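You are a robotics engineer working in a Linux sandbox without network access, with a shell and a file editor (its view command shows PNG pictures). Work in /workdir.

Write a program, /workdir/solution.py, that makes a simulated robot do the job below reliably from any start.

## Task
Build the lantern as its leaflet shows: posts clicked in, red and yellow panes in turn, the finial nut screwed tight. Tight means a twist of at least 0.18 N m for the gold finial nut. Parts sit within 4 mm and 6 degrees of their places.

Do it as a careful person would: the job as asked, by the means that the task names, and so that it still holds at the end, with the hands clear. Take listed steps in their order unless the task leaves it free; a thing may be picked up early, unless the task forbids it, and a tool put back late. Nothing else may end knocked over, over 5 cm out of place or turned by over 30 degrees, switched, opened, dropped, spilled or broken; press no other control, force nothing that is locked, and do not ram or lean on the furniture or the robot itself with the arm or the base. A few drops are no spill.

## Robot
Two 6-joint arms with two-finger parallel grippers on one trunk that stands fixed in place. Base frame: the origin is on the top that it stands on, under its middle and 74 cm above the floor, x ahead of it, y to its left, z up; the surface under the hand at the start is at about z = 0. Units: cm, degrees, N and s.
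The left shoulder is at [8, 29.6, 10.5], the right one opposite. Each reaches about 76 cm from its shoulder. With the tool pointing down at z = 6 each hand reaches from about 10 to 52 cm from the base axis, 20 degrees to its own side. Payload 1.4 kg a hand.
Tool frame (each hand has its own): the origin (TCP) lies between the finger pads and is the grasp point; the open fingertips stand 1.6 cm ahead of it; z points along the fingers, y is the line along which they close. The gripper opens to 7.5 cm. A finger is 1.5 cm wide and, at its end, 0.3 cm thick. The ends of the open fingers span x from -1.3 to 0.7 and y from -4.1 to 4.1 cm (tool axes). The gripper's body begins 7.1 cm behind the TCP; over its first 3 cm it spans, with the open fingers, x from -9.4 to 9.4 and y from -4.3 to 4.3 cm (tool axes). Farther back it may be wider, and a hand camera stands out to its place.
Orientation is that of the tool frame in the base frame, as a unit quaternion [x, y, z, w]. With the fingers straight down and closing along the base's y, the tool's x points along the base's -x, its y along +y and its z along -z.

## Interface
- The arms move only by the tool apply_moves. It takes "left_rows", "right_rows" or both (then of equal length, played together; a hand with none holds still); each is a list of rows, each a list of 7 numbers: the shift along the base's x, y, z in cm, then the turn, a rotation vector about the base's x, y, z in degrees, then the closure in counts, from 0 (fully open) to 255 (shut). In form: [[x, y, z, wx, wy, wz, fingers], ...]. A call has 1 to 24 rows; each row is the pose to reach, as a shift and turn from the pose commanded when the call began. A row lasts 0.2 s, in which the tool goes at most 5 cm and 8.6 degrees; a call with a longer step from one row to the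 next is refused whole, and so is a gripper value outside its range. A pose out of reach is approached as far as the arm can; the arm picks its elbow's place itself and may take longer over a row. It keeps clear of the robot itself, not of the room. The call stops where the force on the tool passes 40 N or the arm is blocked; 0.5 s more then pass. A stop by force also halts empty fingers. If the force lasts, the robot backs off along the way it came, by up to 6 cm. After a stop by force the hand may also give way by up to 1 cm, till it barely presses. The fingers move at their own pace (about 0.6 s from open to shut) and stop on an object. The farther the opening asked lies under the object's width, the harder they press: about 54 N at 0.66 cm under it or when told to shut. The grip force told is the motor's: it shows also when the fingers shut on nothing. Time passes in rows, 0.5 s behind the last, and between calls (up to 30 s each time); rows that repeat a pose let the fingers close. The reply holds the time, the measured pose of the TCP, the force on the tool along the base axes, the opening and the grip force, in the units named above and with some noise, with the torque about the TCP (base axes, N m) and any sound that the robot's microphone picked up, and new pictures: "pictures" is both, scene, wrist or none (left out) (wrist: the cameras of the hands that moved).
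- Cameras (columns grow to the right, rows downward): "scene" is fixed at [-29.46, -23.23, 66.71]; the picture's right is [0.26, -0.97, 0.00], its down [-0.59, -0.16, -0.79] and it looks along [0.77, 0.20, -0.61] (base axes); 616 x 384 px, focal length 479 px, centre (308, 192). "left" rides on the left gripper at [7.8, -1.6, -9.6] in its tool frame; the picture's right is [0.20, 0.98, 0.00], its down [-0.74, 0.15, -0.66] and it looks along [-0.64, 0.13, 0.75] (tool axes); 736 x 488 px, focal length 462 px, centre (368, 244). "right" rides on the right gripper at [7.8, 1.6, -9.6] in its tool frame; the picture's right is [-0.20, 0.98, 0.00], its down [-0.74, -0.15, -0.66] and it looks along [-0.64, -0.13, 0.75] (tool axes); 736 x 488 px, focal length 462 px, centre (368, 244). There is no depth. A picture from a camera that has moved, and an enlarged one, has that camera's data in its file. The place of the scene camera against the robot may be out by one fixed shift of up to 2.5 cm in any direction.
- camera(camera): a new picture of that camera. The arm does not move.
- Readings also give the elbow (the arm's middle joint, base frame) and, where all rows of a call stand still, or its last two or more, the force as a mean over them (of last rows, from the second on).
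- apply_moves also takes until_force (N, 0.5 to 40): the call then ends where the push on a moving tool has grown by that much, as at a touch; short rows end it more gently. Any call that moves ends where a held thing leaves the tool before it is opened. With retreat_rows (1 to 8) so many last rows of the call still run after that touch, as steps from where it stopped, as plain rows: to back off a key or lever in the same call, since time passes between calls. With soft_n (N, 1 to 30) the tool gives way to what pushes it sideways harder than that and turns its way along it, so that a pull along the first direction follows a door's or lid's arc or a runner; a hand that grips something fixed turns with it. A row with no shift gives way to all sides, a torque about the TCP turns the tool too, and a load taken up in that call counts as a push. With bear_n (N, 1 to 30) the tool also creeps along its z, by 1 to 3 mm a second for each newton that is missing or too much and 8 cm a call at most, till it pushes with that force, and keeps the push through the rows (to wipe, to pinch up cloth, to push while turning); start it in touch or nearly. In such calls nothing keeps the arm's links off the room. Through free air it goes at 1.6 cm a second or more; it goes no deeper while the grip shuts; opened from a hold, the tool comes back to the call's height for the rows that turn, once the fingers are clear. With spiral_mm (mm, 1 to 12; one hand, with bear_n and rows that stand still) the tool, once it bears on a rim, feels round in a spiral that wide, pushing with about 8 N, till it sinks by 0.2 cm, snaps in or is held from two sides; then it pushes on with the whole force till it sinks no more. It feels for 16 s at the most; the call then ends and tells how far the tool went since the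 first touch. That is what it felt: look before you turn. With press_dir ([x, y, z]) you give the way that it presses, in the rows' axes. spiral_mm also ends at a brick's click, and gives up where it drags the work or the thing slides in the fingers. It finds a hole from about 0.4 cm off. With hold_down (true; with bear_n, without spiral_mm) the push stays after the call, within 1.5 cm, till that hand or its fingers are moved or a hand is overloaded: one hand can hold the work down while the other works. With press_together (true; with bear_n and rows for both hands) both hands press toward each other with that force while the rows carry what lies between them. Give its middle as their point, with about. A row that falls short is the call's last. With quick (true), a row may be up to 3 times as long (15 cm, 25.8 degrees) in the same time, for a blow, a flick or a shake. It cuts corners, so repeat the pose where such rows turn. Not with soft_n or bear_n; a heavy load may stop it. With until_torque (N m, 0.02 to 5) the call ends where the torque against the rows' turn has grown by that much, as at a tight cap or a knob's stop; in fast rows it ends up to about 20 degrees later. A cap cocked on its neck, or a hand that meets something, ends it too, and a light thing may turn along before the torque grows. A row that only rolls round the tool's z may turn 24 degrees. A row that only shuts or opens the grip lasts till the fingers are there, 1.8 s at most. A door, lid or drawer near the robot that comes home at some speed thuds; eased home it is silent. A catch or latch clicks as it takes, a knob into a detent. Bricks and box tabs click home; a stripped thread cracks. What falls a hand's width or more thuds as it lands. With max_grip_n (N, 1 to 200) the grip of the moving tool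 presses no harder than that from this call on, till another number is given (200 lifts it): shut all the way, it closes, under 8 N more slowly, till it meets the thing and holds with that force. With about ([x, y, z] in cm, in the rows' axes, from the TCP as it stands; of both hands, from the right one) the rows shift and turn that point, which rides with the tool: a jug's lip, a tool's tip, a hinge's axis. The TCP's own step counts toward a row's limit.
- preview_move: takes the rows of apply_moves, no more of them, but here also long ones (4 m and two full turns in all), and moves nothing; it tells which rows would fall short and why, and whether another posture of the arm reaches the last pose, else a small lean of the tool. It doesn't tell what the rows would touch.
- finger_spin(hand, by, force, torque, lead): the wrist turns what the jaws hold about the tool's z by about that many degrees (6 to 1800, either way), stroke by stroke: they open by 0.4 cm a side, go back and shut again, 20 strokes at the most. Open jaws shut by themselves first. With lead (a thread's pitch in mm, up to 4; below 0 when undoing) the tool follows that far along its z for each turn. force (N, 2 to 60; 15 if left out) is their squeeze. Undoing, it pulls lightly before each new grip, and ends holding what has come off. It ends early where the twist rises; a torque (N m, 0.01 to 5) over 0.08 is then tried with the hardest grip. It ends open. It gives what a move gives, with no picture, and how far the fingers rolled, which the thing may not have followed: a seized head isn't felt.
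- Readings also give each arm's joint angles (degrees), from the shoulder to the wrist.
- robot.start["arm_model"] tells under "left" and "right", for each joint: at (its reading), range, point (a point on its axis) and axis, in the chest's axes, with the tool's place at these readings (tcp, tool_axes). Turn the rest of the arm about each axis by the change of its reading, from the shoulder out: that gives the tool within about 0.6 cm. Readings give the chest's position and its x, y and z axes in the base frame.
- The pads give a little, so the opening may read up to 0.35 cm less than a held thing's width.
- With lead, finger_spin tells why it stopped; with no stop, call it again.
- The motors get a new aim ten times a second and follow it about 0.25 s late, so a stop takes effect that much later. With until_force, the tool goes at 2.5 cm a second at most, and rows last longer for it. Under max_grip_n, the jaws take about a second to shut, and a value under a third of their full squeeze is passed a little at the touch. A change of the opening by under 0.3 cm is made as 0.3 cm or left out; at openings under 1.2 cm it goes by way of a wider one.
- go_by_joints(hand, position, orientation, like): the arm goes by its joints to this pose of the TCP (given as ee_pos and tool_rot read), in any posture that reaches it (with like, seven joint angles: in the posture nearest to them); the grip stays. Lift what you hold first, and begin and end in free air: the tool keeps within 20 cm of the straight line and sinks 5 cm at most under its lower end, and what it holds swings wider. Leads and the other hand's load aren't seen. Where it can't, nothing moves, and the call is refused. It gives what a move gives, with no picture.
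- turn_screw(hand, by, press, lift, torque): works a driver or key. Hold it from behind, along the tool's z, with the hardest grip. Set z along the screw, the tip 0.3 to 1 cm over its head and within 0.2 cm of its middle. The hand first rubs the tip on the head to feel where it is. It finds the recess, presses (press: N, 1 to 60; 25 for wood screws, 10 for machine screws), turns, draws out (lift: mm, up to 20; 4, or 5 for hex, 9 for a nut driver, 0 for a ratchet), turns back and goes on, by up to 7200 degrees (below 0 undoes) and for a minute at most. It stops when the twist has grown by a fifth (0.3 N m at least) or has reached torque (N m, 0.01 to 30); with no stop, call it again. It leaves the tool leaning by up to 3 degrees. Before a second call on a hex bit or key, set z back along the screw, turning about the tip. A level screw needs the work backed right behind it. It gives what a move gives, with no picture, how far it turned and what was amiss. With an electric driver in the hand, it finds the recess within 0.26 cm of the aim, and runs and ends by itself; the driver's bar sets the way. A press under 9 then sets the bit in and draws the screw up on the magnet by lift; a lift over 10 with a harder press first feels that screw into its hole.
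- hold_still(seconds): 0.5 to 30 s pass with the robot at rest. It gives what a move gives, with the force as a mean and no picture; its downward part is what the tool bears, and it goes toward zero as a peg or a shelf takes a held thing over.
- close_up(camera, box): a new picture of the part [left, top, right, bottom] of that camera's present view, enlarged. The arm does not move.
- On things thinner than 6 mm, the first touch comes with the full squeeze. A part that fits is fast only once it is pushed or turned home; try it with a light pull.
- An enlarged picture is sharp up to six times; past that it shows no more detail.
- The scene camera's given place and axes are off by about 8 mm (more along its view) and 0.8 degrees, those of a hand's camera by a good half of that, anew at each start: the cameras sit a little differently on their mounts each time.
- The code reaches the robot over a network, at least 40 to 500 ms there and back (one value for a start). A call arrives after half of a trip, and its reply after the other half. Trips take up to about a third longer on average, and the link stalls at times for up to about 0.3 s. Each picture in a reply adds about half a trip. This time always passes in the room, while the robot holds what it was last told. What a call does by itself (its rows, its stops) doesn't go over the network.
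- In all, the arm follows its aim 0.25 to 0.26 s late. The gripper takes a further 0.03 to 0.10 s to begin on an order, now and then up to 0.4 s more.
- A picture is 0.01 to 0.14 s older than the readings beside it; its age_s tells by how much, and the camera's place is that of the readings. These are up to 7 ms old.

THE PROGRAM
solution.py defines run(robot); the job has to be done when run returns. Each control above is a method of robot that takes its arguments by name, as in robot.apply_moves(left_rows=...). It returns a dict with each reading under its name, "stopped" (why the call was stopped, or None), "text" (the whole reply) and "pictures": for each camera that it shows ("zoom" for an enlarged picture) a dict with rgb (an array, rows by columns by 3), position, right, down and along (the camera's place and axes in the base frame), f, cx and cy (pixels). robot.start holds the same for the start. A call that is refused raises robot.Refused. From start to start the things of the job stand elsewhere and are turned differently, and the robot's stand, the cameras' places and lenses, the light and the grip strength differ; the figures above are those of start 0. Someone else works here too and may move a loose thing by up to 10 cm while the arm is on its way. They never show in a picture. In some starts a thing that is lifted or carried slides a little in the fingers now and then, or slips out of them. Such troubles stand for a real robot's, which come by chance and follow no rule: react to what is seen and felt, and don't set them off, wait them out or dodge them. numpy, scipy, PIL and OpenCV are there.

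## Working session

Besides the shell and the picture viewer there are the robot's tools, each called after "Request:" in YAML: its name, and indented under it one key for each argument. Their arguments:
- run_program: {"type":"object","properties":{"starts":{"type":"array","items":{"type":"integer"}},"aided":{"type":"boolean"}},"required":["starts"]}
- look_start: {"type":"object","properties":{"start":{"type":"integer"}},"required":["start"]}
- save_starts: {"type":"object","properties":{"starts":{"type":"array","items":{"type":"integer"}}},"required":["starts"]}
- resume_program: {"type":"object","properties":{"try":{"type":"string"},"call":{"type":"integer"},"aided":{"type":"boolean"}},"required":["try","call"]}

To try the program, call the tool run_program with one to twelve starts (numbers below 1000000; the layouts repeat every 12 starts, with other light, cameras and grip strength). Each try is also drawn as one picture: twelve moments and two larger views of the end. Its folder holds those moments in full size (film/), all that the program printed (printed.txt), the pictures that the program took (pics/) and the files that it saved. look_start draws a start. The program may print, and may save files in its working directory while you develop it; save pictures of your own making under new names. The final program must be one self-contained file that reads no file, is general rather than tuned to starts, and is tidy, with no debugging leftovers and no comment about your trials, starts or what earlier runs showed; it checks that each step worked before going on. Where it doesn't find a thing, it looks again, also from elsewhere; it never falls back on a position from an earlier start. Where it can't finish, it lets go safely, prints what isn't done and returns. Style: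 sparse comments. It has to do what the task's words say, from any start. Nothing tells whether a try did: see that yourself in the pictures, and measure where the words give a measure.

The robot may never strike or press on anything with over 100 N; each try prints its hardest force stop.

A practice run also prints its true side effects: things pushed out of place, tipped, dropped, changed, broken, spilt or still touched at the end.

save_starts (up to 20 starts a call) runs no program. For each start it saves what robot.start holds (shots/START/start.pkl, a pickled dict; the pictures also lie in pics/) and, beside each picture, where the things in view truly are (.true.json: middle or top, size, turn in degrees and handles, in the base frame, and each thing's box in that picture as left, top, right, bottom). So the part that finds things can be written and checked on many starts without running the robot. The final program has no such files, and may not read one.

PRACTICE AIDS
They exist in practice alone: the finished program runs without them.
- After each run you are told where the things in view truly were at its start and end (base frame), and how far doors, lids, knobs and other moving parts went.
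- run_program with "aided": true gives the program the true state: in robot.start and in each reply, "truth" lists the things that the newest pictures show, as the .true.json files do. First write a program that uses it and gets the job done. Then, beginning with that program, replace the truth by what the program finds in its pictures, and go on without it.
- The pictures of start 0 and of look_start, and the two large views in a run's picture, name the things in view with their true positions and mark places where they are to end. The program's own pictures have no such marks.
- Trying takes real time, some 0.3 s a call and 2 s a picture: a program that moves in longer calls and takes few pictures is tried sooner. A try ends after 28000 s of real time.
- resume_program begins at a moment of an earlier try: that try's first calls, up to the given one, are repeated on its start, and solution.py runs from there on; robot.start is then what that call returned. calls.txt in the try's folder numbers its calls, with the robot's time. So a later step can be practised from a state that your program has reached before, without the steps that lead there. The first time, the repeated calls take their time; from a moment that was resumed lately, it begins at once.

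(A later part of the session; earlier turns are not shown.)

View /workdir/w/m0.png

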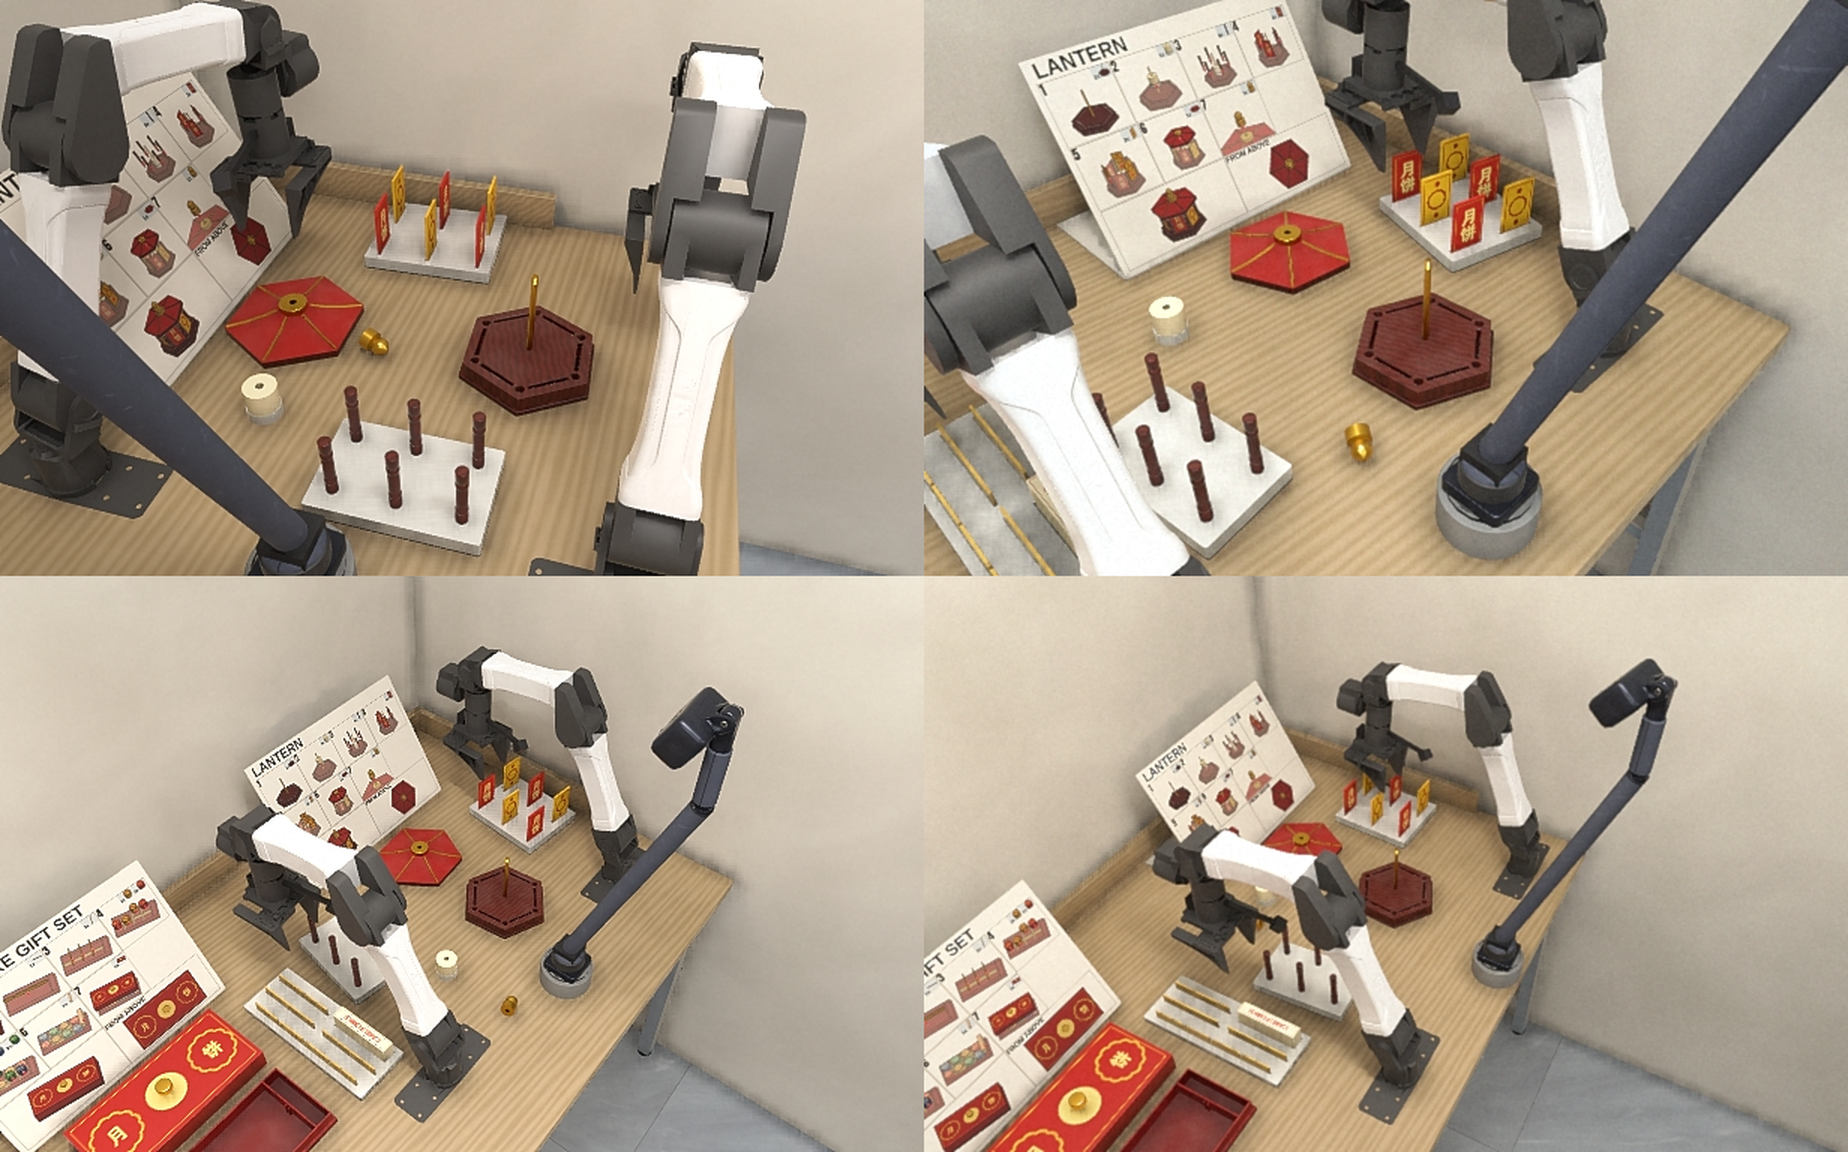

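View /workdir/w/m1.png

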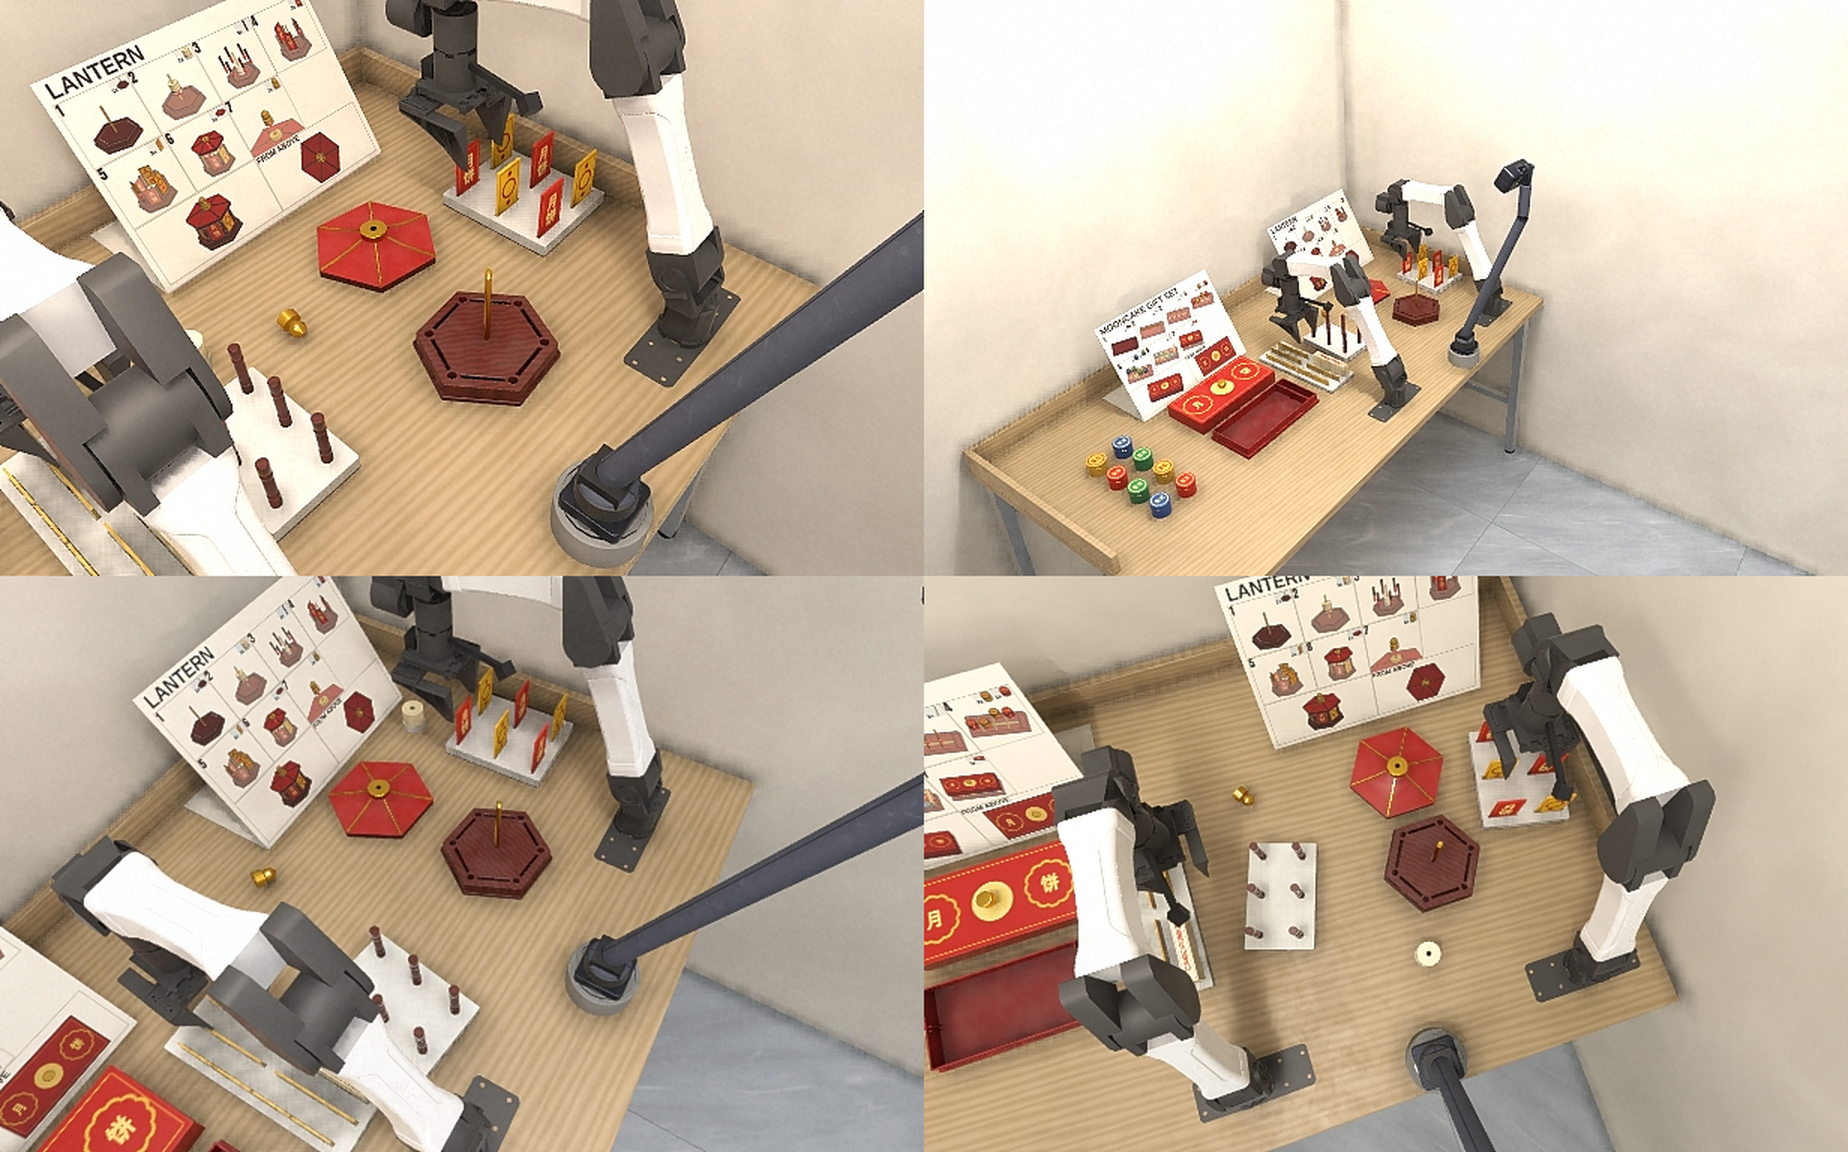

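View /workdir/w/m2.png

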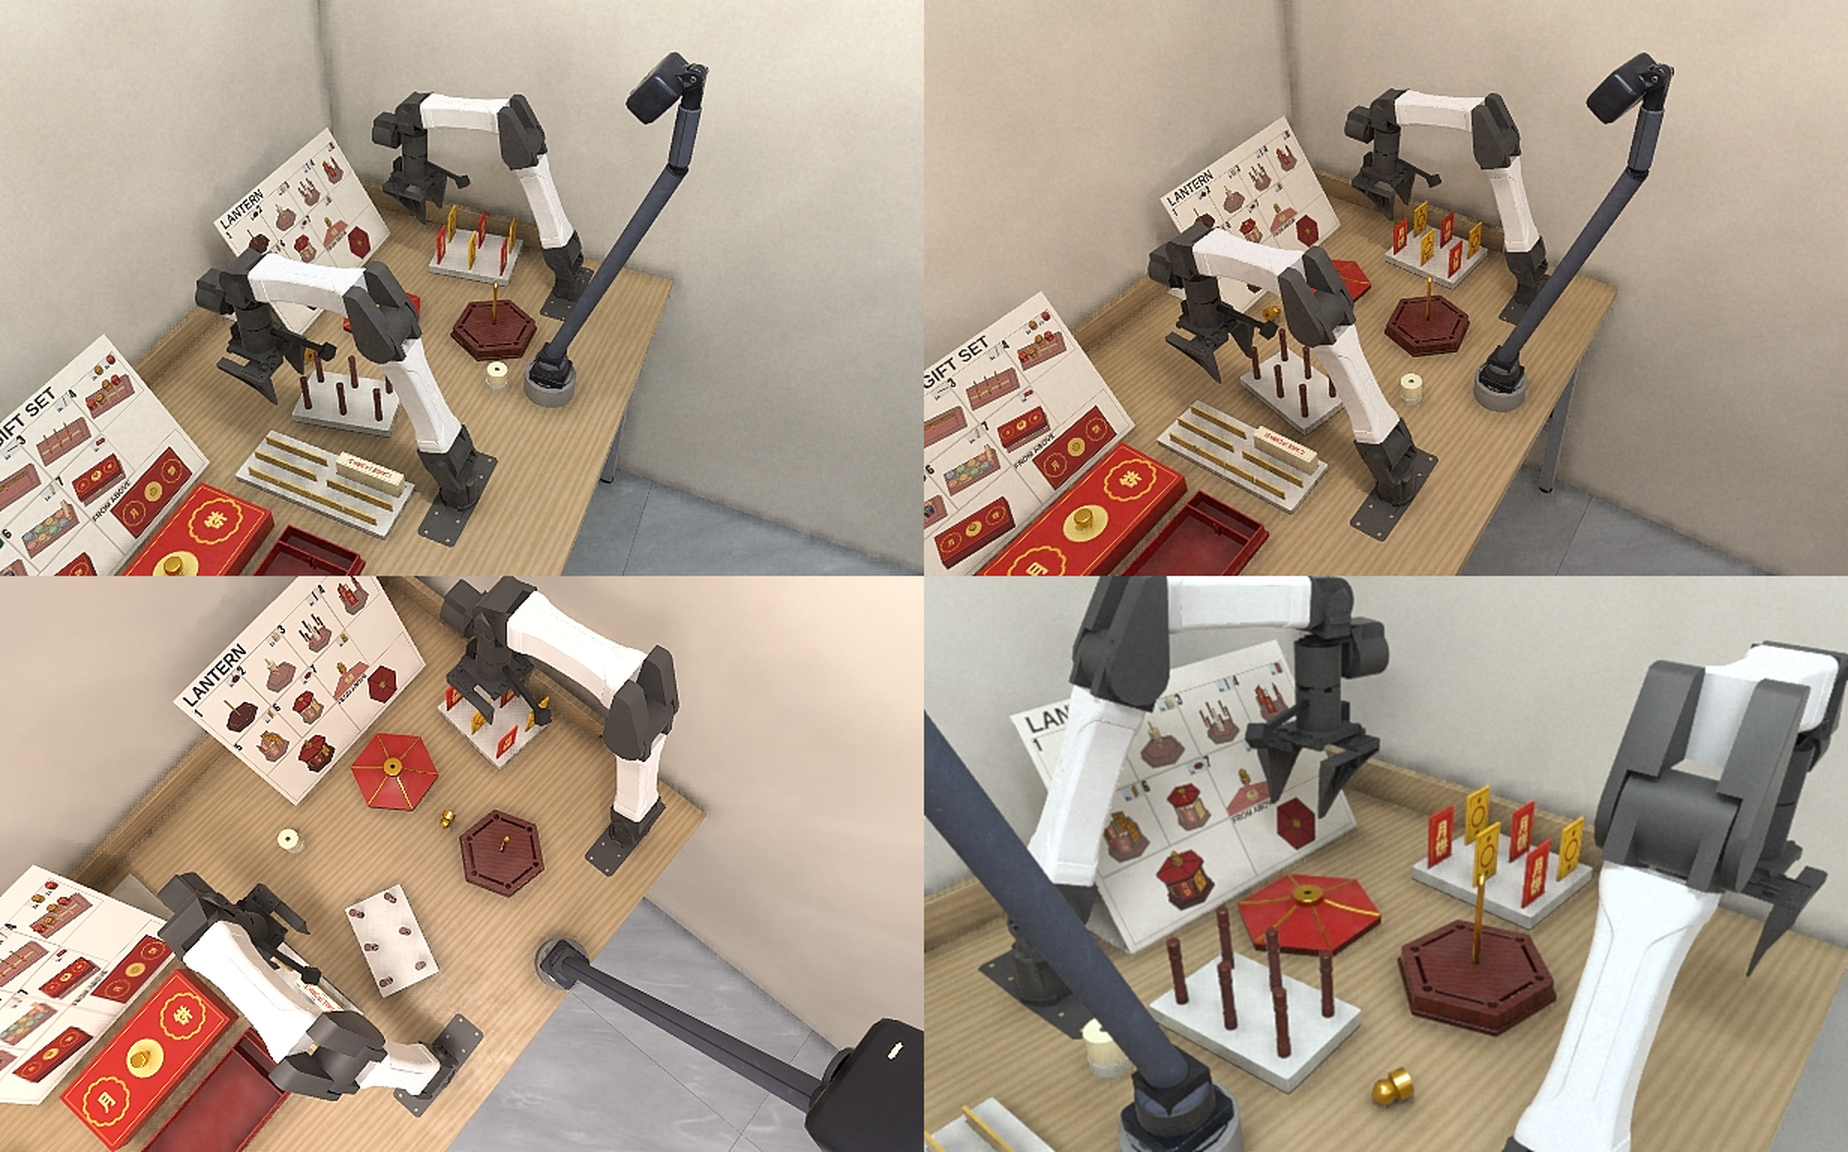

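```bash
cd /workdir; cat > w/tab.py <<'E'
import json,pickle,sys
import numpy as np
for s in range(12):
    th={}
    for c in ['scene','left','right']:
        for t in json.load(open(f'shots/{s}/pics/000_{c}.true.json'))['things']:
            th[(t['name'],tuple(t['centre']))]=t
    d=pickle.load(open(f'shots/{s}/start.pkl','rb'))
    p=d['pictures']['scene']
    print('==',s,'cam',p['position'],p['f'],p['rgb'].shape,'L',d['left_ee_pos'],'R',d['right_ee_pos'], [ (d['pictures'][c]['f'],d['pictures'][c]['rgb'].shape) for c in ('left','right')])
    print('   bases',d['arm_model']['left']['point'][0],d['arm_model']['right']['point'][0],d['chest position'])
    for k,t in sorted(th.items()):
        print('  ',t['name'],t['centre'],t['size'],t['yaw'],t['tilt'],t['foot_top_z'],{k:v for k,v in t.items() if k not in ('name','centre','size','yaw','tilt','foot_top_z','box')} or '')
E
python3 w/tab.py
```

```text
== 0 cam [-29.46 -23.23  66.71] 479.4 (384, 616, 3) L [38.86, 21.89, 13.37] R [39.84, -29.76, 13.1] [(461.9, (488, 736, 3)), (461.9, (488, 736, 3))]
   bases [6.0, 30.0, -4.09] [6.0, -30.0, -4.09] [-0.0, 0.01, 10.5]
   gold finial nut [33.0, 5.2, 1.3] [2.8, 2.8, 3.7] -111.0 101 [-0.4, 3.0] 
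   lantern base [36.1, -14.3, 7.2] [18.7, 16.3, 14.3] 63.0 0 [0.0, 14.3] 
   lantern post [10.2, 1.5, 5.3] [1.4, 1.4, 9.0] 1.0 0 [0.8, 9.8] 
   lantern post [10.3, -5.5, 5.3] [1.4, 1.4, 9.0] 1.0 0 [0.8, 9.8] 
   lantern post [10.4, -12.5, 5.3] [1.4, 1.4, 9.0] 1.0 0 [0.8, 9.8] 
   lantern post [17.2, 1.6, 5.3] [1.4, 1.4, 9.0] 1.0 0 [0.8, 9.8] 
   lantern post [17.3, -5.4, 5.3] [1.4, 1.4, 9.0] 1.0 0 [0.8, 9.8] 
   lantern post [17.4, -12.4, 5.3] [1.4, 1.4, 9.0] 1.0 0 [0.8, 9.8] 
   lantern roof [35.4, 17.9, 1.9] [18.8, 16.3, 3.7] 0.0 0 [0.0, 3.7] 
   red lantern pane [53.6, 11.7, 5.1] [5.1, 0.4, 9.1] 3.0 0 [0.5, 9.6] 
   red lantern pane [54.3, -3.2, 5.1] [5.1, 0.4, 9.1] 3.0 0 [0.5, 9.6] 
   red lantern pane [62.5, 4.7, 5.1] [5.1, 0.4, 9.1] 3.0 0 [0.5, 9.6] 
   ring light [19.6, 14.4, 2.2] [4.1, 4.1, 4.4] -33.0 0 [0.0, 4.4] 
   yellow lantern pane [53.9, 4.2, 5.1] [5.1, 0.4, 9.1] 3.0 0 [0.5, 9.6] 
   yellow lantern pane [62.2, 12.2, 5.1] [5.1, 0.4, 9.1] 3.0 0 [0.5, 9.6] 
   yellow lantern pane [62.9, -2.8, 5.1] [5.1, 0.4, 9.1] 3.0 0 [0.5, 9.6] 
== 1 cam [-25.41  39.89  67.61] 527.5 (384, 616, 3) L [40.0, 29.74, 11.7] R [39.76, -29.78, 13.12] [(461.9, (488, 736, 3)), (461.9, (488, 736, 3))]
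   bases [6.0, 30.0, -4.09] [6.0, -30.0, -4.09] [0.01, -0.01, 10.49]
   gold finial nut [14.4, 3.2, 1.3] [2.8, 2.8, 3.7] 147.0 101 [-0.4, 3.0] 
   lantern base [19.8, -12.8, 7.2] [18.7, 16.3, 14.3] 66.0 0 [0.0, 14.3] 
   lantern post [18.2, 20.0, 5.3] [1.4, 1.4, 9.0] -82.0 0 [0.8, 9.8] 
   lantern post [19.2, 13.1, 5.3] [1.4, 1.4, 9.0] -82.0 0 [0.8, 9.8] 
   lantern post [25.1, 21.0, 5.3] [1.4, 1.4, 9.0] -82.0 0 [0.8, 9.8] 
   lantern post [26.1, 14.0, 5.3] [1.4, 1.4, 9.0] -82.0 0 [0.8, 9.8] 
   lantern post [32.1, 21.9, 5.3] [1.4, 1.4, 9.0] -82.0 0 [0.8, 9.8] 
   lantern post [33.0, 15.0, 5.3] [1.4, 1.4, 9.0] -82.0 0 [0.8, 9.8] 
   lantern roof [47.3, -14.6, 1.9] [18.8, 16.3, 3.7] -97.0 0 [0.0, 3.7] 
   red lantern pane [28.9, -31.3, 5.1] [5.1, 0.4, 9.1] -103.0 0 [0.5, 9.6] 
   red lantern pane [34.2, -41.4, 5.1] [5.1, 0.4, 9.1] -103.0 0 [0.5, 9.6] 
   red lantern pane [43.5, -34.7, 5.1] [5.1, 0.4, 9.1] -103.0 0 [0.5, 9.6] 
   ring light [44.8, 6.5, 2.2] [4.1, 4.1, 4.4] -24.0 0 [0.0, 4.4] 
   yellow lantern pane [26.9, -39.6, 5.1] [5.1, 0.4, 9.1] -103.0 0 [0.5, 9.6] 
   yellow lantern pane [36.2, -33.0, 5.1] [5.1, 0.4, 9.1] -103.0 0 [0.5, 9.6] 
   yellow lantern pane [41.5, -43.1, 5.1] [5.1, 0.4, 9.1] -103.0 0 [0.5, 9.6] 
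== 2 cam [-39.51  83.16 129.82] 527.5 (384, 616, 3) L [39.9, 29.74, 13.21] R [39.89, -29.7, 13.08] [(461.9, (488, 736, 3)), (461.9, (488, 736, 3))]
   bases [6.0, 30.0, -4.09] [6.0, -30.0, -4.09] [-0.0, -0.01, 10.49]
   gold finial nut [4.4, 12.1, 1.3] [2.8, 2.8, 3.7] -74.0 101 [-0.4, 3.0] 
   lantern base [20.2, -7.9, 7.2] [18.7, 16.3, 14.3] -54.0 0 [0.0, 14.3] 
   lantern post [29.5, 26.8, 5.3] [1.4, 1.4, 9.0] -100.0 0 [0.8, 9.8] 
   lantern post [36.4, 25.6, 5.3] [1.4, 1.4, 9.0] -100.0 0 [0.8, 9.8] 
   lantern post [42.1, 17.5, 5.3] [1.4, 1.4, 9.0] -100.0 0 [0.8, 9.8] 
   lantern post [43.3, 24.4, 5.3] [1.4, 1.4, 9.0] -100.0 0 [0.8, 9.8] 
   lantern roof [42.7, -7.0, 1.9] [18.8, 16.3, 3.7] -86.0 0 [0.0, 3.7] 
   pane holder [32.8, -32.1, 1.0] [16.0, 19.0, 2.0] -97.0 0 [0.0, 2.0] 
   red lantern pane [25.9, -26.9, 5.1] [5.1, 0.4, 9.1] -97.0 0 [0.5, 9.6] 
   red lantern pane [32.3, -36.4, 5.1] [5.1, 0.4, 9.1] -97.0 0 [0.5, 9.6] 
   red lantern pane [40.8, -28.7, 5.1] [5.1, 0.4, 9.1] -97.0 0 [0.5, 9.6] 
   ring light [19.0, 13.1, 2.2] [4.1, 4.1, 4.4] 45.0 0 [0.0, 4.4] 
   short gold divider [36.0, 34.9, 1.8] [12.8, 0.3, 2.6] 0.0 0 [0.5, 3.1] 
   yellow lantern pane [24.8, -35.5, 5.1] [5.1, 0.4, 9.1] -97.0 0 [0.5, 9.6] 
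   yellow lantern pane [33.3, -27.8, 5.1] [5.1, 0.4, 9.1] -97.0 0 [0.5, 9.6] 
   yellow lantern pane [39.7, -37.3, 5.1] [5.1, 0.4, 9.1] -97.0 0 [0.5, 9.6] 
== 3 cam [-25.56  99.74 126.65] 527.5 (384, 616, 3) L [39.84, 29.73, 13.5] R [39.73, -29.76, 13.16] [(461.9, (488, 736, 3)), (461.9, (488, 736, 3))]
   bases [6.0, 30.0, -4.09] [6.0, -30.0, -4.09] [-0.01, -0.01, 10.48]
   gold finial nut [49.2, 13.9, 1.3] [2.8, 2.8, 3.7] 10.0 101 [-0.4, 3.0] 
   lantern base [27.0, -8.0, 7.2] [18.7, 16.3, 14.3] -124.0 0 [0.0, 14.3] 
   lantern post [23.5, 23.6, 5.3] [1.4, 1.4, 9.0] -85.0 0 [0.8, 9.8] 
   lantern post [30.5, 24.2, 5.3] [1.4, 1.4, 9.0] -85.0 0 [0.8, 9.8] 
   lantern post [31.1, 17.2, 5.3] [1.4, 1.4, 9.0] -85.0 0 [0.8, 9.8] 
   lantern post [37.5, 24.8, 5.3] [1.4, 1.4, 9.0] -85.0 0 [0.8, 9.8] 
   lantern post [38.0, 17.8, 5.3] [1.4, 1.4, 9.0] -85.0 0 [0.8, 9.8] 
   lantern roof [53.0, -11.0, 1.9] [18.8, 16.3, 3.7] -90.0 0 [0.0, 3.7] 
   pane holder [41.6, -31.0, 1.0] [16.0, 19.0, 2.0] -93.0 0 [0.0, 2.0] 
   red lantern pane [34.3, -26.3, 5.1] [5.1, 0.4, 9.1] -93.0 0 [0.5, 9.6] 
   red lantern pane [41.4, -35.3, 5.1] [5.1, 0.4, 9.1] -93.0 0 [0.5, 9.6] 
   red lantern pane [49.2, -27.0, 5.1] [5.1, 0.4, 9.1] -93.0 0 [0.5, 9.6] 
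   ring light [51.3, 6.1, 2.2] [4.1, 4.1, 4.4] 27.0 0 [0.0, 4.4] 
   yellow lantern pane [33.9, -34.9, 5.1] [5.1, 0.4, 9.1] -93.0 0 [0.5, 9.6] 
   yellow lantern pane [41.8, -26.7, 5.1] [5.1, 0.4, 9.1] -93.0 0 [0.5, 9.6] 
   yellow lantern pane [48.8, -35.6, 5.1] [5.1, 0.4, 9.1] -93.0 0 [0.5, 9.6] 
== 4 cam [-12.58  36.98  73.75] 493.0 (384, 616, 3) L [39.85, 29.71, 13.24] R [39.91, -29.77, 13.11] [(461.9, (488, 736, 3)), (461.9, (488, 736, 3))]
   bases [6.0, 30.0, -4.09] [6.0, -30.0, -4.09] [-0.0, -0.01, 10.5]
   gold finial nut [44.3, 2.8, 1.3] [2.8, 2.8, 3.7] 176.0 101 [-0.4, 3.0] 
   lantern base [23.4, -10.6, 7.2] [18.7, 16.3, 14.3] 94.0 0 [0.0, 14.3] 
   lantern post [26.3, 13.6, 5.3] [1.4, 1.4, 9.0] -91.0 0 [0.8, 9.8] 
   lantern post [26.4, 20.6, 5.3] [1.4, 1.4, 9.0] -91.0 0 [0.8, 9.8] 
   lantern post [33.3, 13.4, 5.3] [1.4, 1.4, 9.0] -91.0 0 [0.8, 9.8] 
   lantern post [33.4, 20.4, 5.3] [1.4, 1.4, 9.0] -91.0 0 [0.8, 9.8] 
   lantern post [40.3, 13.3, 5.3] [1.4, 1.4, 9.0] -91.0 0 [0.8, 9.8] 
   lantern post [40.4, 20.3, 5.3] [1.4, 1.4, 9.0] -91.0 0 [0.8, 9.8] 
   lantern roof [47.8, -15.4, 1.9] [18.8, 16.3, 3.7] -100.0 0 [0.0, 3.7] 
   red lantern pane [29.9, -33.0, 5.1] [5.1, 0.4, 9.1] -89.0 0 [0.5, 9.6] 
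   red lantern pane [37.5, -41.5, 5.1] [5.1, 0.4, 9.1] -89.0 0 [0.5, 9.6] 
   red lantern pane [44.9, -32.8, 5.1] [5.1, 0.4, 9.1] -89.0 0 [0.5, 9.6] 
   ring light [49.8, 14.5, 2.2] [4.1, 4.1, 4.4] -154.0 0 [0.0, 4.4] 
   yellow lantern pane [30.0, -41.6, 5.1] [5.1, 0.4, 9.1] -89.0 0 [0.5, 9.6] 
   yellow lantern pane [37.4, -32.9, 5.1] [5.1, 0.4, 9.1] -89.0 0 [0.5, 9.6] 
   yellow lantern pane [45.0, -41.4, 5.1] [5.1, 0.4, 9.1] -89.0 0 [0.5, 9.6] 
== 5 cam [-100.25  182.36  152.67] 527.5 (384, 616, 3) L [39.97, 29.73, 11.1] R [39.96, -29.73, 13.06] [(461.9, (488, 736, 3)), (461.9, (488, 736, 3))]
   bases [6.0, 30.0, -4.09] [6.0, -30.0, -4.09] [0.0, 0.02, 10.51]
   divider holder [38.5, 32.7, 0.7] [11.2, 30.0, 1.3] -90.0 0 [0.0, 1.3] 
   lantern base [27.8, -14.5, 7.2] [18.7, 16.3, 14.3] -59.0 0 [0.0, 14.3] 
   lantern post [31.9, 20.8, 5.3] [1.4, 1.4, 9.0] -94.0 0 [0.8, 9.8] 
   lantern post [38.3, 13.4, 5.3] [1.4, 1.4, 9.0] -94.0 0 [0.8, 9.8] 
   lantern post [38.8, 20.3, 5.3] [1.4, 1.4, 9.0] -94.0 0 [0.8, 9.8] 
   lantern post [45.8, 19.8, 5.3] [1.4, 1.4, 9.0] -94.0 0 [0.8, 9.8] 
   lantern roof [50.3, -14.6, 1.9] [18.8, 16.3, 3.7] -95.0 0 [0.0, 3.7] 
   long gold divider [38.5, 36.9, 1.8] [25.4, 0.3, 2.6] 0.0 0 [0.5, 3.1] 
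   red lantern pane [29.5, -32.2, 5.1] [5.1, 0.4, 9.1] -96.0 0 [0.5, 9.6] 
   red lantern pane [36.1, -41.5, 5.1] [5.1, 0.4, 9.1] -96.0 0 [0.5, 9.6] 
   red lantern pane [44.4, -33.7, 5.1] [5.1, 0.4, 9.1] -96.0 0 [0.5, 9.6] 
   short gold divider [46.0, 29.9, 1.8] [12.8, 0.3, 2.6] 0.0 0 [0.5, 3.1] 
   short gold divider [46.0, 33.4, 1.8] [12.8, 0.3, 2.6] 0.0 0 [0.5, 3.1] 
   yellow lantern pane [28.6, -40.7, 5.1] [5.1, 0.4, 9.1] -96.0 0 [0.5, 9.6] 
   yellow lantern pane [37.0, -32.9, 5.1] [5.1, 0.4, 9.1] -96.0 0 [0.5, 9.6] 
   yellow lantern pane [43.6, -42.3, 5.1] [5.1, 0.4, 9.1] -96.0 0 [0.5, 9.6] 
== 6 cam [-0.23 39.1  86.7 ] 411.4 (384, 616, 3) L [39.91, 29.74, 11.45] R [39.8, -29.77, 13.11] [(461.9, (488, 736, 3)), (461.9, (488, 736, 3))]
   bases [6.0, 30.0, -4.09] [6.0, -30.0, -4.09] [-0.01, 0.01, 10.51]
   gold finial nut [54.1, 9.7, 1.3] [2.8, 2.8, 3.7] -113.0 101 [-0.4, 3.0] 
   lantern base [23.6, -12.6, 7.2] [18.7, 16.3, 14.3] 23.0 0 [0.0, 14.3] 
   lantern post [15.9, 14.4, 5.3] [1.4, 1.4, 9.0] -99.0 0 [0.8, 9.8] 
   lantern post [17.0, 21.3, 5.3] [1.4, 1.4, 9.0] -99.0 0 [0.8, 9.8] 
   lantern post [22.9, 13.3, 5.3] [1.4, 1.4, 9.0] -99.0 0 [0.8, 9.8] 
   lantern post [23.9, 20.3, 5.3] [1.4, 1.4, 9.0] -99.0 0 [0.8, 9.8] 
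   lantern post [29.8, 12.3, 5.3] [1.4, 1.4, 9.0] -99.0 0 [0.8, 9.8] 
   lantern roof [46.9, -13.1, 1.9] [18.8, 16.3, 3.7] -94.0 0 [0.0, 3.7] 
   red lantern pane [25.8, -32.8, 5.1] [5.1, 0.4, 9.1] -89.0 0 [0.5, 9.6] 
   red lantern pane [33.5, -41.2, 5.1] [5.1, 0.4, 9.1] -89.0 0 [0.5, 9.6] 
   red lantern pane [40.8, -32.4, 5.1] [5.1, 0.4, 9.1] -89.0 0 [0.5, 9.6] 
   ring light [51.6, -31.9, 2.2] [4.1, 4.1, 4.4] -72.0 0 [0.0, 4.4] 
   short gold divider [41.0, 29.9, 1.8] [12.8, 0.3, 2.6] 0.0 0 [0.5, 3.1] 
   yellow lantern pane [26.0, -41.4, 5.1] [5.1, 0.4, 9.1] -89.0 0 [0.5, 9.6] 
   yellow lantern pane [33.3, -32.6, 5.1] [5.1, 0.4, 9.1] -89.0 0 [0.5, 9.6] 
   yellow lantern pane [41.0, -41.0, 5.1] [5.1, 0.4, 9.1] -89.0 0 [0.5, 9.6] 
== 7 cam [13.58  6.09 98.13] 357.1 (384, 616, 3) L [39.99, 29.75, 11.96] R [39.91, -29.78, 13.11] [(461.9, (488, 736, 3)), (461.9, (488, 736, 3))]
   bases [6.0, 30.0, -4.09] [6.0, -30.0, -4.09] [0.01, -0.02, 10.49]
   gold finial nut [54.6, 17.9, 1.3] [2.8, 2.8, 3.7] -147.0 101 [-0.4, 3.0] 
   lantern base [32.0, -11.0, 7.2] [18.7, 16.3, 14.3] -90.0 0 [0.0, 14.3] 
   lantern post [27.0, 15.5, 5.3] [1.4, 1.4, 9.0] -108.0 0 [0.8, 9.8] 
   lantern post [29.2, 22.1, 5.3] [1.4, 1.4, 9.0] -108.0 0 [0.8, 9.8] 
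   lantern post [33.6, 13.3, 5.3] [1.4, 1.4, 9.0] -108.0 0 [0.8, 9.8] 
   lantern post [35.8, 19.9, 5.3] [1.4, 1.4, 9.0] -108.0 0 [0.8, 9.8] 
   lantern post [40.2, 11.1, 5.3] [1.4, 1.4, 9.0] -108.0 0 [0.8, 9.8] 
   lantern post [42.5, 17.7, 5.3] [1.4, 1.4, 9.0] -108.0 0 [0.8, 9.8] 
   lantern roof [50.7, -10.6, 1.9] [18.8, 16.3, 3.7] -90.0 0 [0.0, 3.7] 
   red lantern pane [36.1, -26.1, 5.1] [5.1, 0.4, 9.1] -102.0 0 [0.5, 9.6] 
   red lantern pane [41.7, -36.1, 5.1] [5.1, 0.4, 9.1] -102.0 0 [0.5, 9.6] 
   red lantern pane [50.8, -29.3, 5.1] [5.1, 0.4, 9.1] -102.0 0 [0.5, 9.6] 
   ring light [16.7, -4.5, 2.2] [4.1, 4.1, 4.4] 152.0 0 [0.0, 4.4] 
   yellow lantern pane [34.3, -34.5, 5.1] [5.1, 0.4, 9.1] -102.0 0 [0.5, 9.6] 
   yellow lantern pane [43.5, -27.7, 5.1] [5.1, 0.4, 9.1] -102.0 0 [0.5, 9.6] 
   yellow lantern pane [49.0, -37.7, 5.1] [5.1, 0.4, 9.1] -102.0 0 [0.5, 9.6] 
== 8 cam [-28.21 104.97 117.92] 527.5 (384, 616, 3) L [39.7, 29.77, 13.28] R [39.87, -29.75, 13.11] [(461.9, (488, 736, 3)), (461.9, (488, 736, 3))]
   bases [6.0, 30.0, -4.09] [6.0, -30.0, -4.09] [-0.01, 0.01, 10.49]
   gold finial nut [49.0, 12.4, 1.3] [2.8, 2.8, 3.7] -16.0 101 [-0.4, 3.0] 
   lantern base [16.1, -10.5, 7.2] [18.7, 16.3, 14.3] 90.0 0 [0.0, 14.3] 
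   lantern post [26.1, 22.0, 5.3] [1.4, 1.4, 9.0] -78.0 0 [0.8, 9.8] 
   lantern post [27.6, 15.1, 5.3] [1.4, 1.4, 9.0] -78.0 0 [0.8, 9.8] 
   lantern post [33.0, 23.4, 5.3] [1.4, 1.4, 9.0] -78.0 0 [0.8, 9.8] 
   lantern post [34.4, 16.6, 5.3] [1.4, 1.4, 9.0] -78.0 0 [0.8, 9.8] 
   lantern post [39.8, 24.9, 5.3] [1.4, 1.4, 9.0] -78.0 0 [0.8, 9.8] 
   lantern post [41.3, 18.1, 5.3] [1.4, 1.4, 9.0] -78.0 0 [0.8, 9.8] 
   lantern roof [40.5, -5.7, 1.9] [18.8, 16.3, 3.7] 174.0 0 [0.0, 3.7] 
   red lantern pane [21.6, -29.4, 5.1] [5.1, 0.4, 9.1] -82.0 0 [0.5, 9.6] 
   red lantern pane [30.2, -36.9, 5.1] [5.1, 0.4, 9.1] -82.0 0 [0.5, 9.6] 
   red lantern pane [36.5, -27.3, 5.1] [5.1, 0.4, 9.1] -82.0 0 [0.5, 9.6] 
   ring light [9.9, 3.2, 2.2] [4.1, 4.1, 4.4] -1.0 0 [0.0, 4.4] 
   yellow lantern pane [22.8, -37.9, 5.1] [5.1, 0.4, 9.1] -82.0 0 [0.5, 9.6] 
   yellow lantern pane [29.0, -28.4, 5.1] [5.1, 0.4, 9.1] -82.0 0 [0.5, 9.6] 
   yellow lantern pane [37.6, -35.9, 5.1] [5.1, 0.4, 9.1] -82.0 0 [0.5, 9.6] 
== 9 cam [-35.08 101.76 114.76] 527.5 (384, 616, 3) L [39.93, 29.79, 13.34] R [39.77, -29.75, 13.18] [(461.9, (488, 736, 3)), (461.9, (488, 736, 3))]
   bases [6.0, 30.0, -4.09] [6.0, -30.0, -4.09] [0.0, 0.02, 10.51]
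   gold finial nut [51.4, 4.1, 1.3] [2.8, 2.8, 3.7] -100.0 101 [-0.4, 3.0] 
   lantern base [20.9, -9.4, 7.2] [18.7, 16.3, 14.3] -140.0 0 [0.0, 14.3] 
   lantern post [26.5, 18.5, 5.3] [1.4, 1.4, 9.0] -104.0 0 [0.8, 9.8] 
   lantern post [28.2, 25.3, 5.3] [1.4, 1.4, 9.0] -104.0 0 [0.8, 9.8] 
   lantern post [33.3, 16.8, 5.3] [1.4, 1.4, 9.0] -104.0 0 [0.8, 9.8] 
   lantern post [35.0, 23.6, 5.3] [1.4, 1.4, 9.0] -104.0 0 [0.8, 9.8] 
   lantern post [40.1, 15.2, 5.3] [1.4, 1.4, 9.0] -104.0 0 [0.8, 9.8] 
   lantern post [41.8, 22.0, 5.3] [1.4, 1.4, 9.0] -104.0 0 [0.8, 9.8] 
   lantern roof [46.7, -11.1, 1.9] [18.8, 16.3, 3.7] -95.0 0 [0.0, 3.7] 
   red lantern pane [23.7, -27.6, 5.1] [5.1, 0.4, 9.1] -95.0 0 [0.5, 9.6] 
   red lantern pane [30.5, -36.8, 5.1] [5.1, 0.4, 9.1] -95.0 0 [0.5, 9.6] 
   red lantern pane [38.6, -28.8, 5.1] [5.1, 0.4, 9.1] -95.0 0 [0.5, 9.6] 
   ring light [14.3, 9.7, 2.2] [4.1, 4.1, 4.4] -109.0 0 [0.0, 4.4] 
   yellow lantern pane [23.0, -36.2, 5.1] [5.1, 0.4, 9.1] -95.0 0 [0.5, 9.6] 
   yellow lantern pane [31.2, -28.2, 5.1] [5.1, 0.4, 9.1] -95.0 0 [0.5, 9.6] 
   yellow lantern pane [37.9, -37.4, 5.1] [5.1, 0.4, 9.1] -95.0 0 [0.5, 9.6] 
== 10 cam [ 16.12  10.98 101.55] 326.1 (384, 616, 3) L [39.89, 29.72, 12.34] R [39.68, -29.79, 13.18] [(461.9, (488, 736, 3)), (461.9, (488, 736, 3))]
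   bases [6.0, 30.0, -4.09] [6.0, -30.0, -4.09] [0.01, 0.01, 10.49]
   gold finial nut [36.0, -7.7, 1.3] [2.8, 2.8, 3.7] 101.0 101 [-0.4, 3.0] 
   lantern base [22.9, -9.8, 7.2] [18.7, 16.3, 14.3] 79.0 0 [0.0, 14.3] 
   lantern post [20.6, 17.6, 5.3] [1.4, 1.4, 9.0] -115.0 0 [0.8, 9.8] 
   lantern post [23.6, 24.0, 5.3] [1.4, 1.4, 9.0] -115.0 0 [0.8, 9.8] 
   lantern post [27.0, 14.7, 5.3] [1.4, 1.4, 9.0] -115.0 0 [0.8, 9.8] 
   lantern post [29.9, 21.0, 5.3] [1.4, 1.4, 9.0] -115.0 0 [0.8, 9.8] 
   lantern post [33.4, 11.7, 5.3] [1.4, 1.4, 9.0] -115.0 0 [0.8, 9.8] 
   lantern post [36.3, 18.1, 5.3] [1.4, 1.4, 9.0] -115.0 0 [0.8, 9.8] 
   lantern roof [51.4, -9.0, 1.9] [18.8, 16.3, 3.7] -85.0 0 [0.0, 3.7] 
   red lantern pane [36.2, -27.3, 5.1] [5.1, 0.4, 9.1] -96.0 0 [0.5, 9.6] 
   red lantern pane [42.8, -36.7, 5.1] [5.1, 0.4, 9.1] -96.0 0 [0.5, 9.6] 
   red lantern pane [51.1, -28.9, 5.1] [5.1, 0.4, 9.1] -96.0 0 [0.5, 9.6] 
   ring light [57.2, 16.0, 2.2] [4.1, 4.1, 4.4] 59.0 0 [0.0, 4.4] 
   yellow lantern pane [35.3, -35.9, 5.1] [5.1, 0.4, 9.1] -96.0 0 [0.5, 9.6] 
   yellow lantern pane [43.7, -28.1, 5.1] [5.1, 0.4, 9.1] -96.0 0 [0.5, 9.6] 
   yellow lantern pane [50.2, -37.4, 5.1] [5.1, 0.4, 9.1] -96.0 0 [0.5, 9.6] 
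== 11 cam [-26.78 -42.8   58.82] 527.5 (384, 616, 3) L [38.95, 21.87, 13.16] R [39.91, -29.74, 13.09] [(461.9, (488, 736, 3)), (461.9, (488, 736, 3))]
   bases [6.0, 30.0, -4.09] [6.0, -30.0, -4.09] [0.01, 0.01, 10.5]
   gold finial nut [16.2, -10.0, 1.3] [2.8, 2.8, 3.7] 152.0 101 [-0.4, 3.0] 
   lantern base [36.0, -7.0, 7.2] [18.7, 16.3, 14.3] -14.0 0 [0.0, 14.3] 
   lantern post [12.0, 14.5, 5.3] [1.4, 1.4, 9.0] 4.0 0 [0.8, 9.8] 
   lantern post [12.5, 7.5, 5.3] [1.4, 1.4, 9.0] 4.0 0 [0.8, 9.8] 
   lantern post [13.0, 0.5, 5.3] [1.4, 1.4, 9.0] 4.0 0 [0.8, 9.8] 
   lantern post [19.0, 14.9, 5.3] [1.4, 1.4, 9.0] 4.0 0 [0.8, 9.8] 
   lantern post [19.5, 7.9, 5.3] [1.4, 1.4, 9.0] 4.0 0 [0.8, 9.8] 
   lantern post [20.0, 0.9, 5.3] [1.4, 1.4, 9.0] 4.0 0 [0.8, 9.8] 
   lantern roof [34.2, 16.7, 1.9] [18.8, 16.3, 3.7] -1.0 0 [0.0, 3.7] 
   red lantern pane [52.5, -5.3, 5.1] [5.1, 0.4, 9.1] -3.0 0 [0.5, 9.6] 
   red lantern pane [53.4, 9.7, 5.1] [5.1, 0.4, 9.1] -3.0 0 [0.5, 9.6] 
   red lantern pane [61.5, 1.7, 5.1] [5.1, 0.4, 9.1] -3.0 0 [0.5, 9.6] 
   ring light [3.1, 14.7, 2.2] [4.1, 4.1, 4.4] 36.0 0 [0.0, 4.4] 
   yellow lantern pane [52.9, 2.2, 5.1] [5.1, 0.4, 9.1] -3.0 0 [0.5, 9.6] 
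   yellow lantern pane [61.1, -5.8, 5.1] [5.1, 0.4, 9.1] -3.0 0 [0.5, 9.6] 
   yellow lantern pane [61.9, 9.2, 5.1] [5.1, 0.4, 9.1] -3.0 0 [0.5, 9.6] 
```

```bash
cd /workdir; cat > solution.py <<'E'
import numpy as np, pickle
from PIL import Image
def run(robot):
    boxes={'leaf':[15,0,270,200],'l1':[30,30,130,110],'l2':[95,10,195,90],'l3':[140,0,240,80],'l4':[55,80,155,160],'l5':[110,55,210,135],'l6':[90,110,190,190],'l7':[160,50,260,130],
      'base':[265,170,385,280],'nut':[170,195,220,235],'roof':[200,125,300,205],'panes':[285,70,415,180],'posts':[140,220,250,360]}
    for k,b in boxes.items():
        r=robot.close_up(camera='scene',box=b)
        p=r['pictures']['zoom']
        print(k,p['rgb'].shape,{a:b for a,b in p.items() if a!='rgb'},r['text'])
        Image.fromarray(p['rgb']).save(f'z_{k}.png')
E
```

```text
(no output)
```

Request:
run_program:
  starts: [4]

```text
start 4: the program ran to its end; ended at 6 s after 13 calls; force stops 0; side effects: none; picture: runs/003_start4/film.png
truly, at the start (base frame, cm): lantern base middle [23.4, -10.6, 7.2], turned 94.0 degrees; red lantern pane middle [29.9, -33.0, 5.1], turned -89.0 degrees; yellow lantern pane middle [30.0, -41.6, 5.1], turned -89.0 degrees; red lantern pane middle [37.5, -41.5, 5.1], turned -89.0 degrees; yellow lantern pane middle [37.4, -32.9, 5.1], turned -89.0 degrees; red lantern pane middle [44.9, -32.8, 5.1], turned -89.0 degrees; yellow lantern pane middle [45.0, -41.4, 5.1], turned -89.0 degrees; ring light middle [49.8, 14.5, 2.2], turned -154.0 degrees; lantern roof middle [47.8, -15.4, 1.9], turned -100.0 degrees; lantern post middle [26.4, 20.6, 5.3], turned -91.0 degrees; lantern post middle [26.3, 13.6, 5.3], turned -91.0 degrees; lantern post middle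 [33.4, 20.4, 5.3], turned -91.0 degrees; lantern post middle [33.3, 13.4, 5.3], turned -91.0 degrees; lantern post middle [40.4, 20.3, 5.3], turned -91.0 degrees; lantern post middle [40.3, 13.3, 5.3], turned -91.0 degrees; gold finial nut middle [44.3, 2.8, 1.3], turned 176.0 degrees
truly, at the end (base frame, cm): lantern base middle [23.4, -10.6, 7.2], turned 94.0 degrees; red lantern pane middle [29.9, -33.0, 5.1], turned -89.0 degrees; yellow lantern pane middle [30.0, -41.6, 5.1], turned -89.0 degrees; red lantern pane middle [37.5, -41.5, 5.1], turned -89.0 degrees; yellow lantern pane middle [37.4, -32.9, 5.1], turned -89.0 degrees; red lantern pane middle [44.9, -32.8, 5.1], turned -89.0 degrees; yellow lantern pane middle [45.0, -41.4, 5.1], turned -89.0 degrees; ring light middle [49.8, 14.5, 2.2], turned -154.0 degrees; lantern roof middle [47.8, -15.4, 1.9], turned -100.0 degrees; lantern post middle [26.4, 20.6, 5.3], turned -91.0 degrees; lantern post middle [26.3, 13.6, 5.3], turned -91.0 degrees; lantern post middle [33.4, 20.4, 5.3], turned -91.0 degrees; lantern post middle [33.3, 13.4, 5.3], turned -91.0 degrees; lantern post middle [40.4, 20.3, 5.3], turned -91.0 degrees; lantern post middle [40.3, 13.3, 5.3], turned -91.0 degrees; gold finial nut middle [44.3, 2.8, 1.3], turned 176.0 degrees
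 'f': 2366.5, 'cx': 1282.4, 'cy': 537.6, 'age_s': 0.109} 4.80 times; it has an f, cx and cy of its own
l5 (384, 616, 3) {'position': array([-12.58,  36.98,  73.75]), 'right': array([-0.7548, -0.656 ,  0.    ]), 'down': array([-0.4689,  0.5395, -0.6994]), 'along': array([ 0.4588, -0.5279, -0.7148]), 'f': 2366.5, 'cx': 1018.4, 'cy': 657.6, 'age_s': 0.052} 4.80 times; it has an f, cx and cy of its own
l6 (384, 616, 3) {'position': array([-12.58,  36.98,  73.75]), 'right': array([-0.7548, -0.656 ,  0.    ]), 'down': array([-0.4689,  0.5395, -0.6994]), 'along': array([ 0.4588, -0.5279, -0.7148]), 'f': 2366.5, 'cx': 1114.4, 'cy': 393.6, 'age_s': 0.062} 4.80 times; it has an f, cx and cy of its own
l7 (384, 616, 3) {'position': array([-12.58,  36.98,  73.75]), 'right': array([-0.7548, -0.656 ,  0.    ]), 'down': array([-0.4689,  0.5395, -0.6994]), 'along': array([ 0.4588, -0.5279, -0.7148]), 'f': 2366.5, 'cx': 778.4, 'cy': 681.6, 'age_s': 0.055} 4.80 times; it has an f, cx and cy of its own
base (384, 616, 3) {'position': array([-12.58,  36.98,  73.75]), 'right': array([-0.7548, -0.656 ,  0.    ]), 'down': array([-0.4689,  0.5395, -0.6994]), 'along': array([ 0.4588, -0.5279, -0.7148]), 'f': 1721.1, 'cx': 248.7, 'cy': 76.8, 'age_s': 0.105} 3.49 times; it has an f, cx and cy of its own
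nut (384, 616, 3) {'position': array([-12.58,  36.98,  73.75]), 'right': array([-0.7548, -0.656 ,  0.    ]), 'down': array([-0.4689,  0.5395, -0.6994]), 'along': array([ 0.4588, -0.5279, -0.7148]), 'f': 4733.0, 'cx': 1392.8, 'cy': -28.8, 'age_s': 0.098} 9.60 times; it has an f, cx and cy of its own
roof (384, 616, 3) {'position': array([-12.58,  36.98,  73.75]), 'right': array([-0.7548, -0.656 ,  0.    ]), 'down': array([-0.4689,  0.5395, -0.6994]), 'along': array([ 0.4588, -0.5279, -0.7148]), 'f': 2366.5, 'cx': 586.4, 'cy': 321.6, 'age_s': 0.048} 4.80 times; it has an f, cx and cy of its own
panes (384, 616, 3) {'position': array([-12.58,  36.98,  73.75]), 'right': array([-0.7548, -0.656 ,  0.    ]), 'down': array([-0.4689,  0.5395, -0.6994]), 'along': array([ 0.4588, -0.5279, -0.7148]), 'f': 1721.1, 'cx': 161.4, 'cy': 425.9, 'age_s': 0.061} 3.49 times; it has an f, cx and cy of its own
posts (384, 616, 3) {'position': array([-12.58,  36.98,  73.75]), 'right': array([-0.7548, -0.656 ,  0.    ]), 'down': array([-0.4689,  0.5395, -0.6994]), 'along': array([ 0.4588, -0.5279, -0.7148]), 'f': 1352.3, 'cx': 617.9, 'cy': -76.8, 'age_s': 0.098} 2.74 times; it has an f, cx and cy of its own
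```

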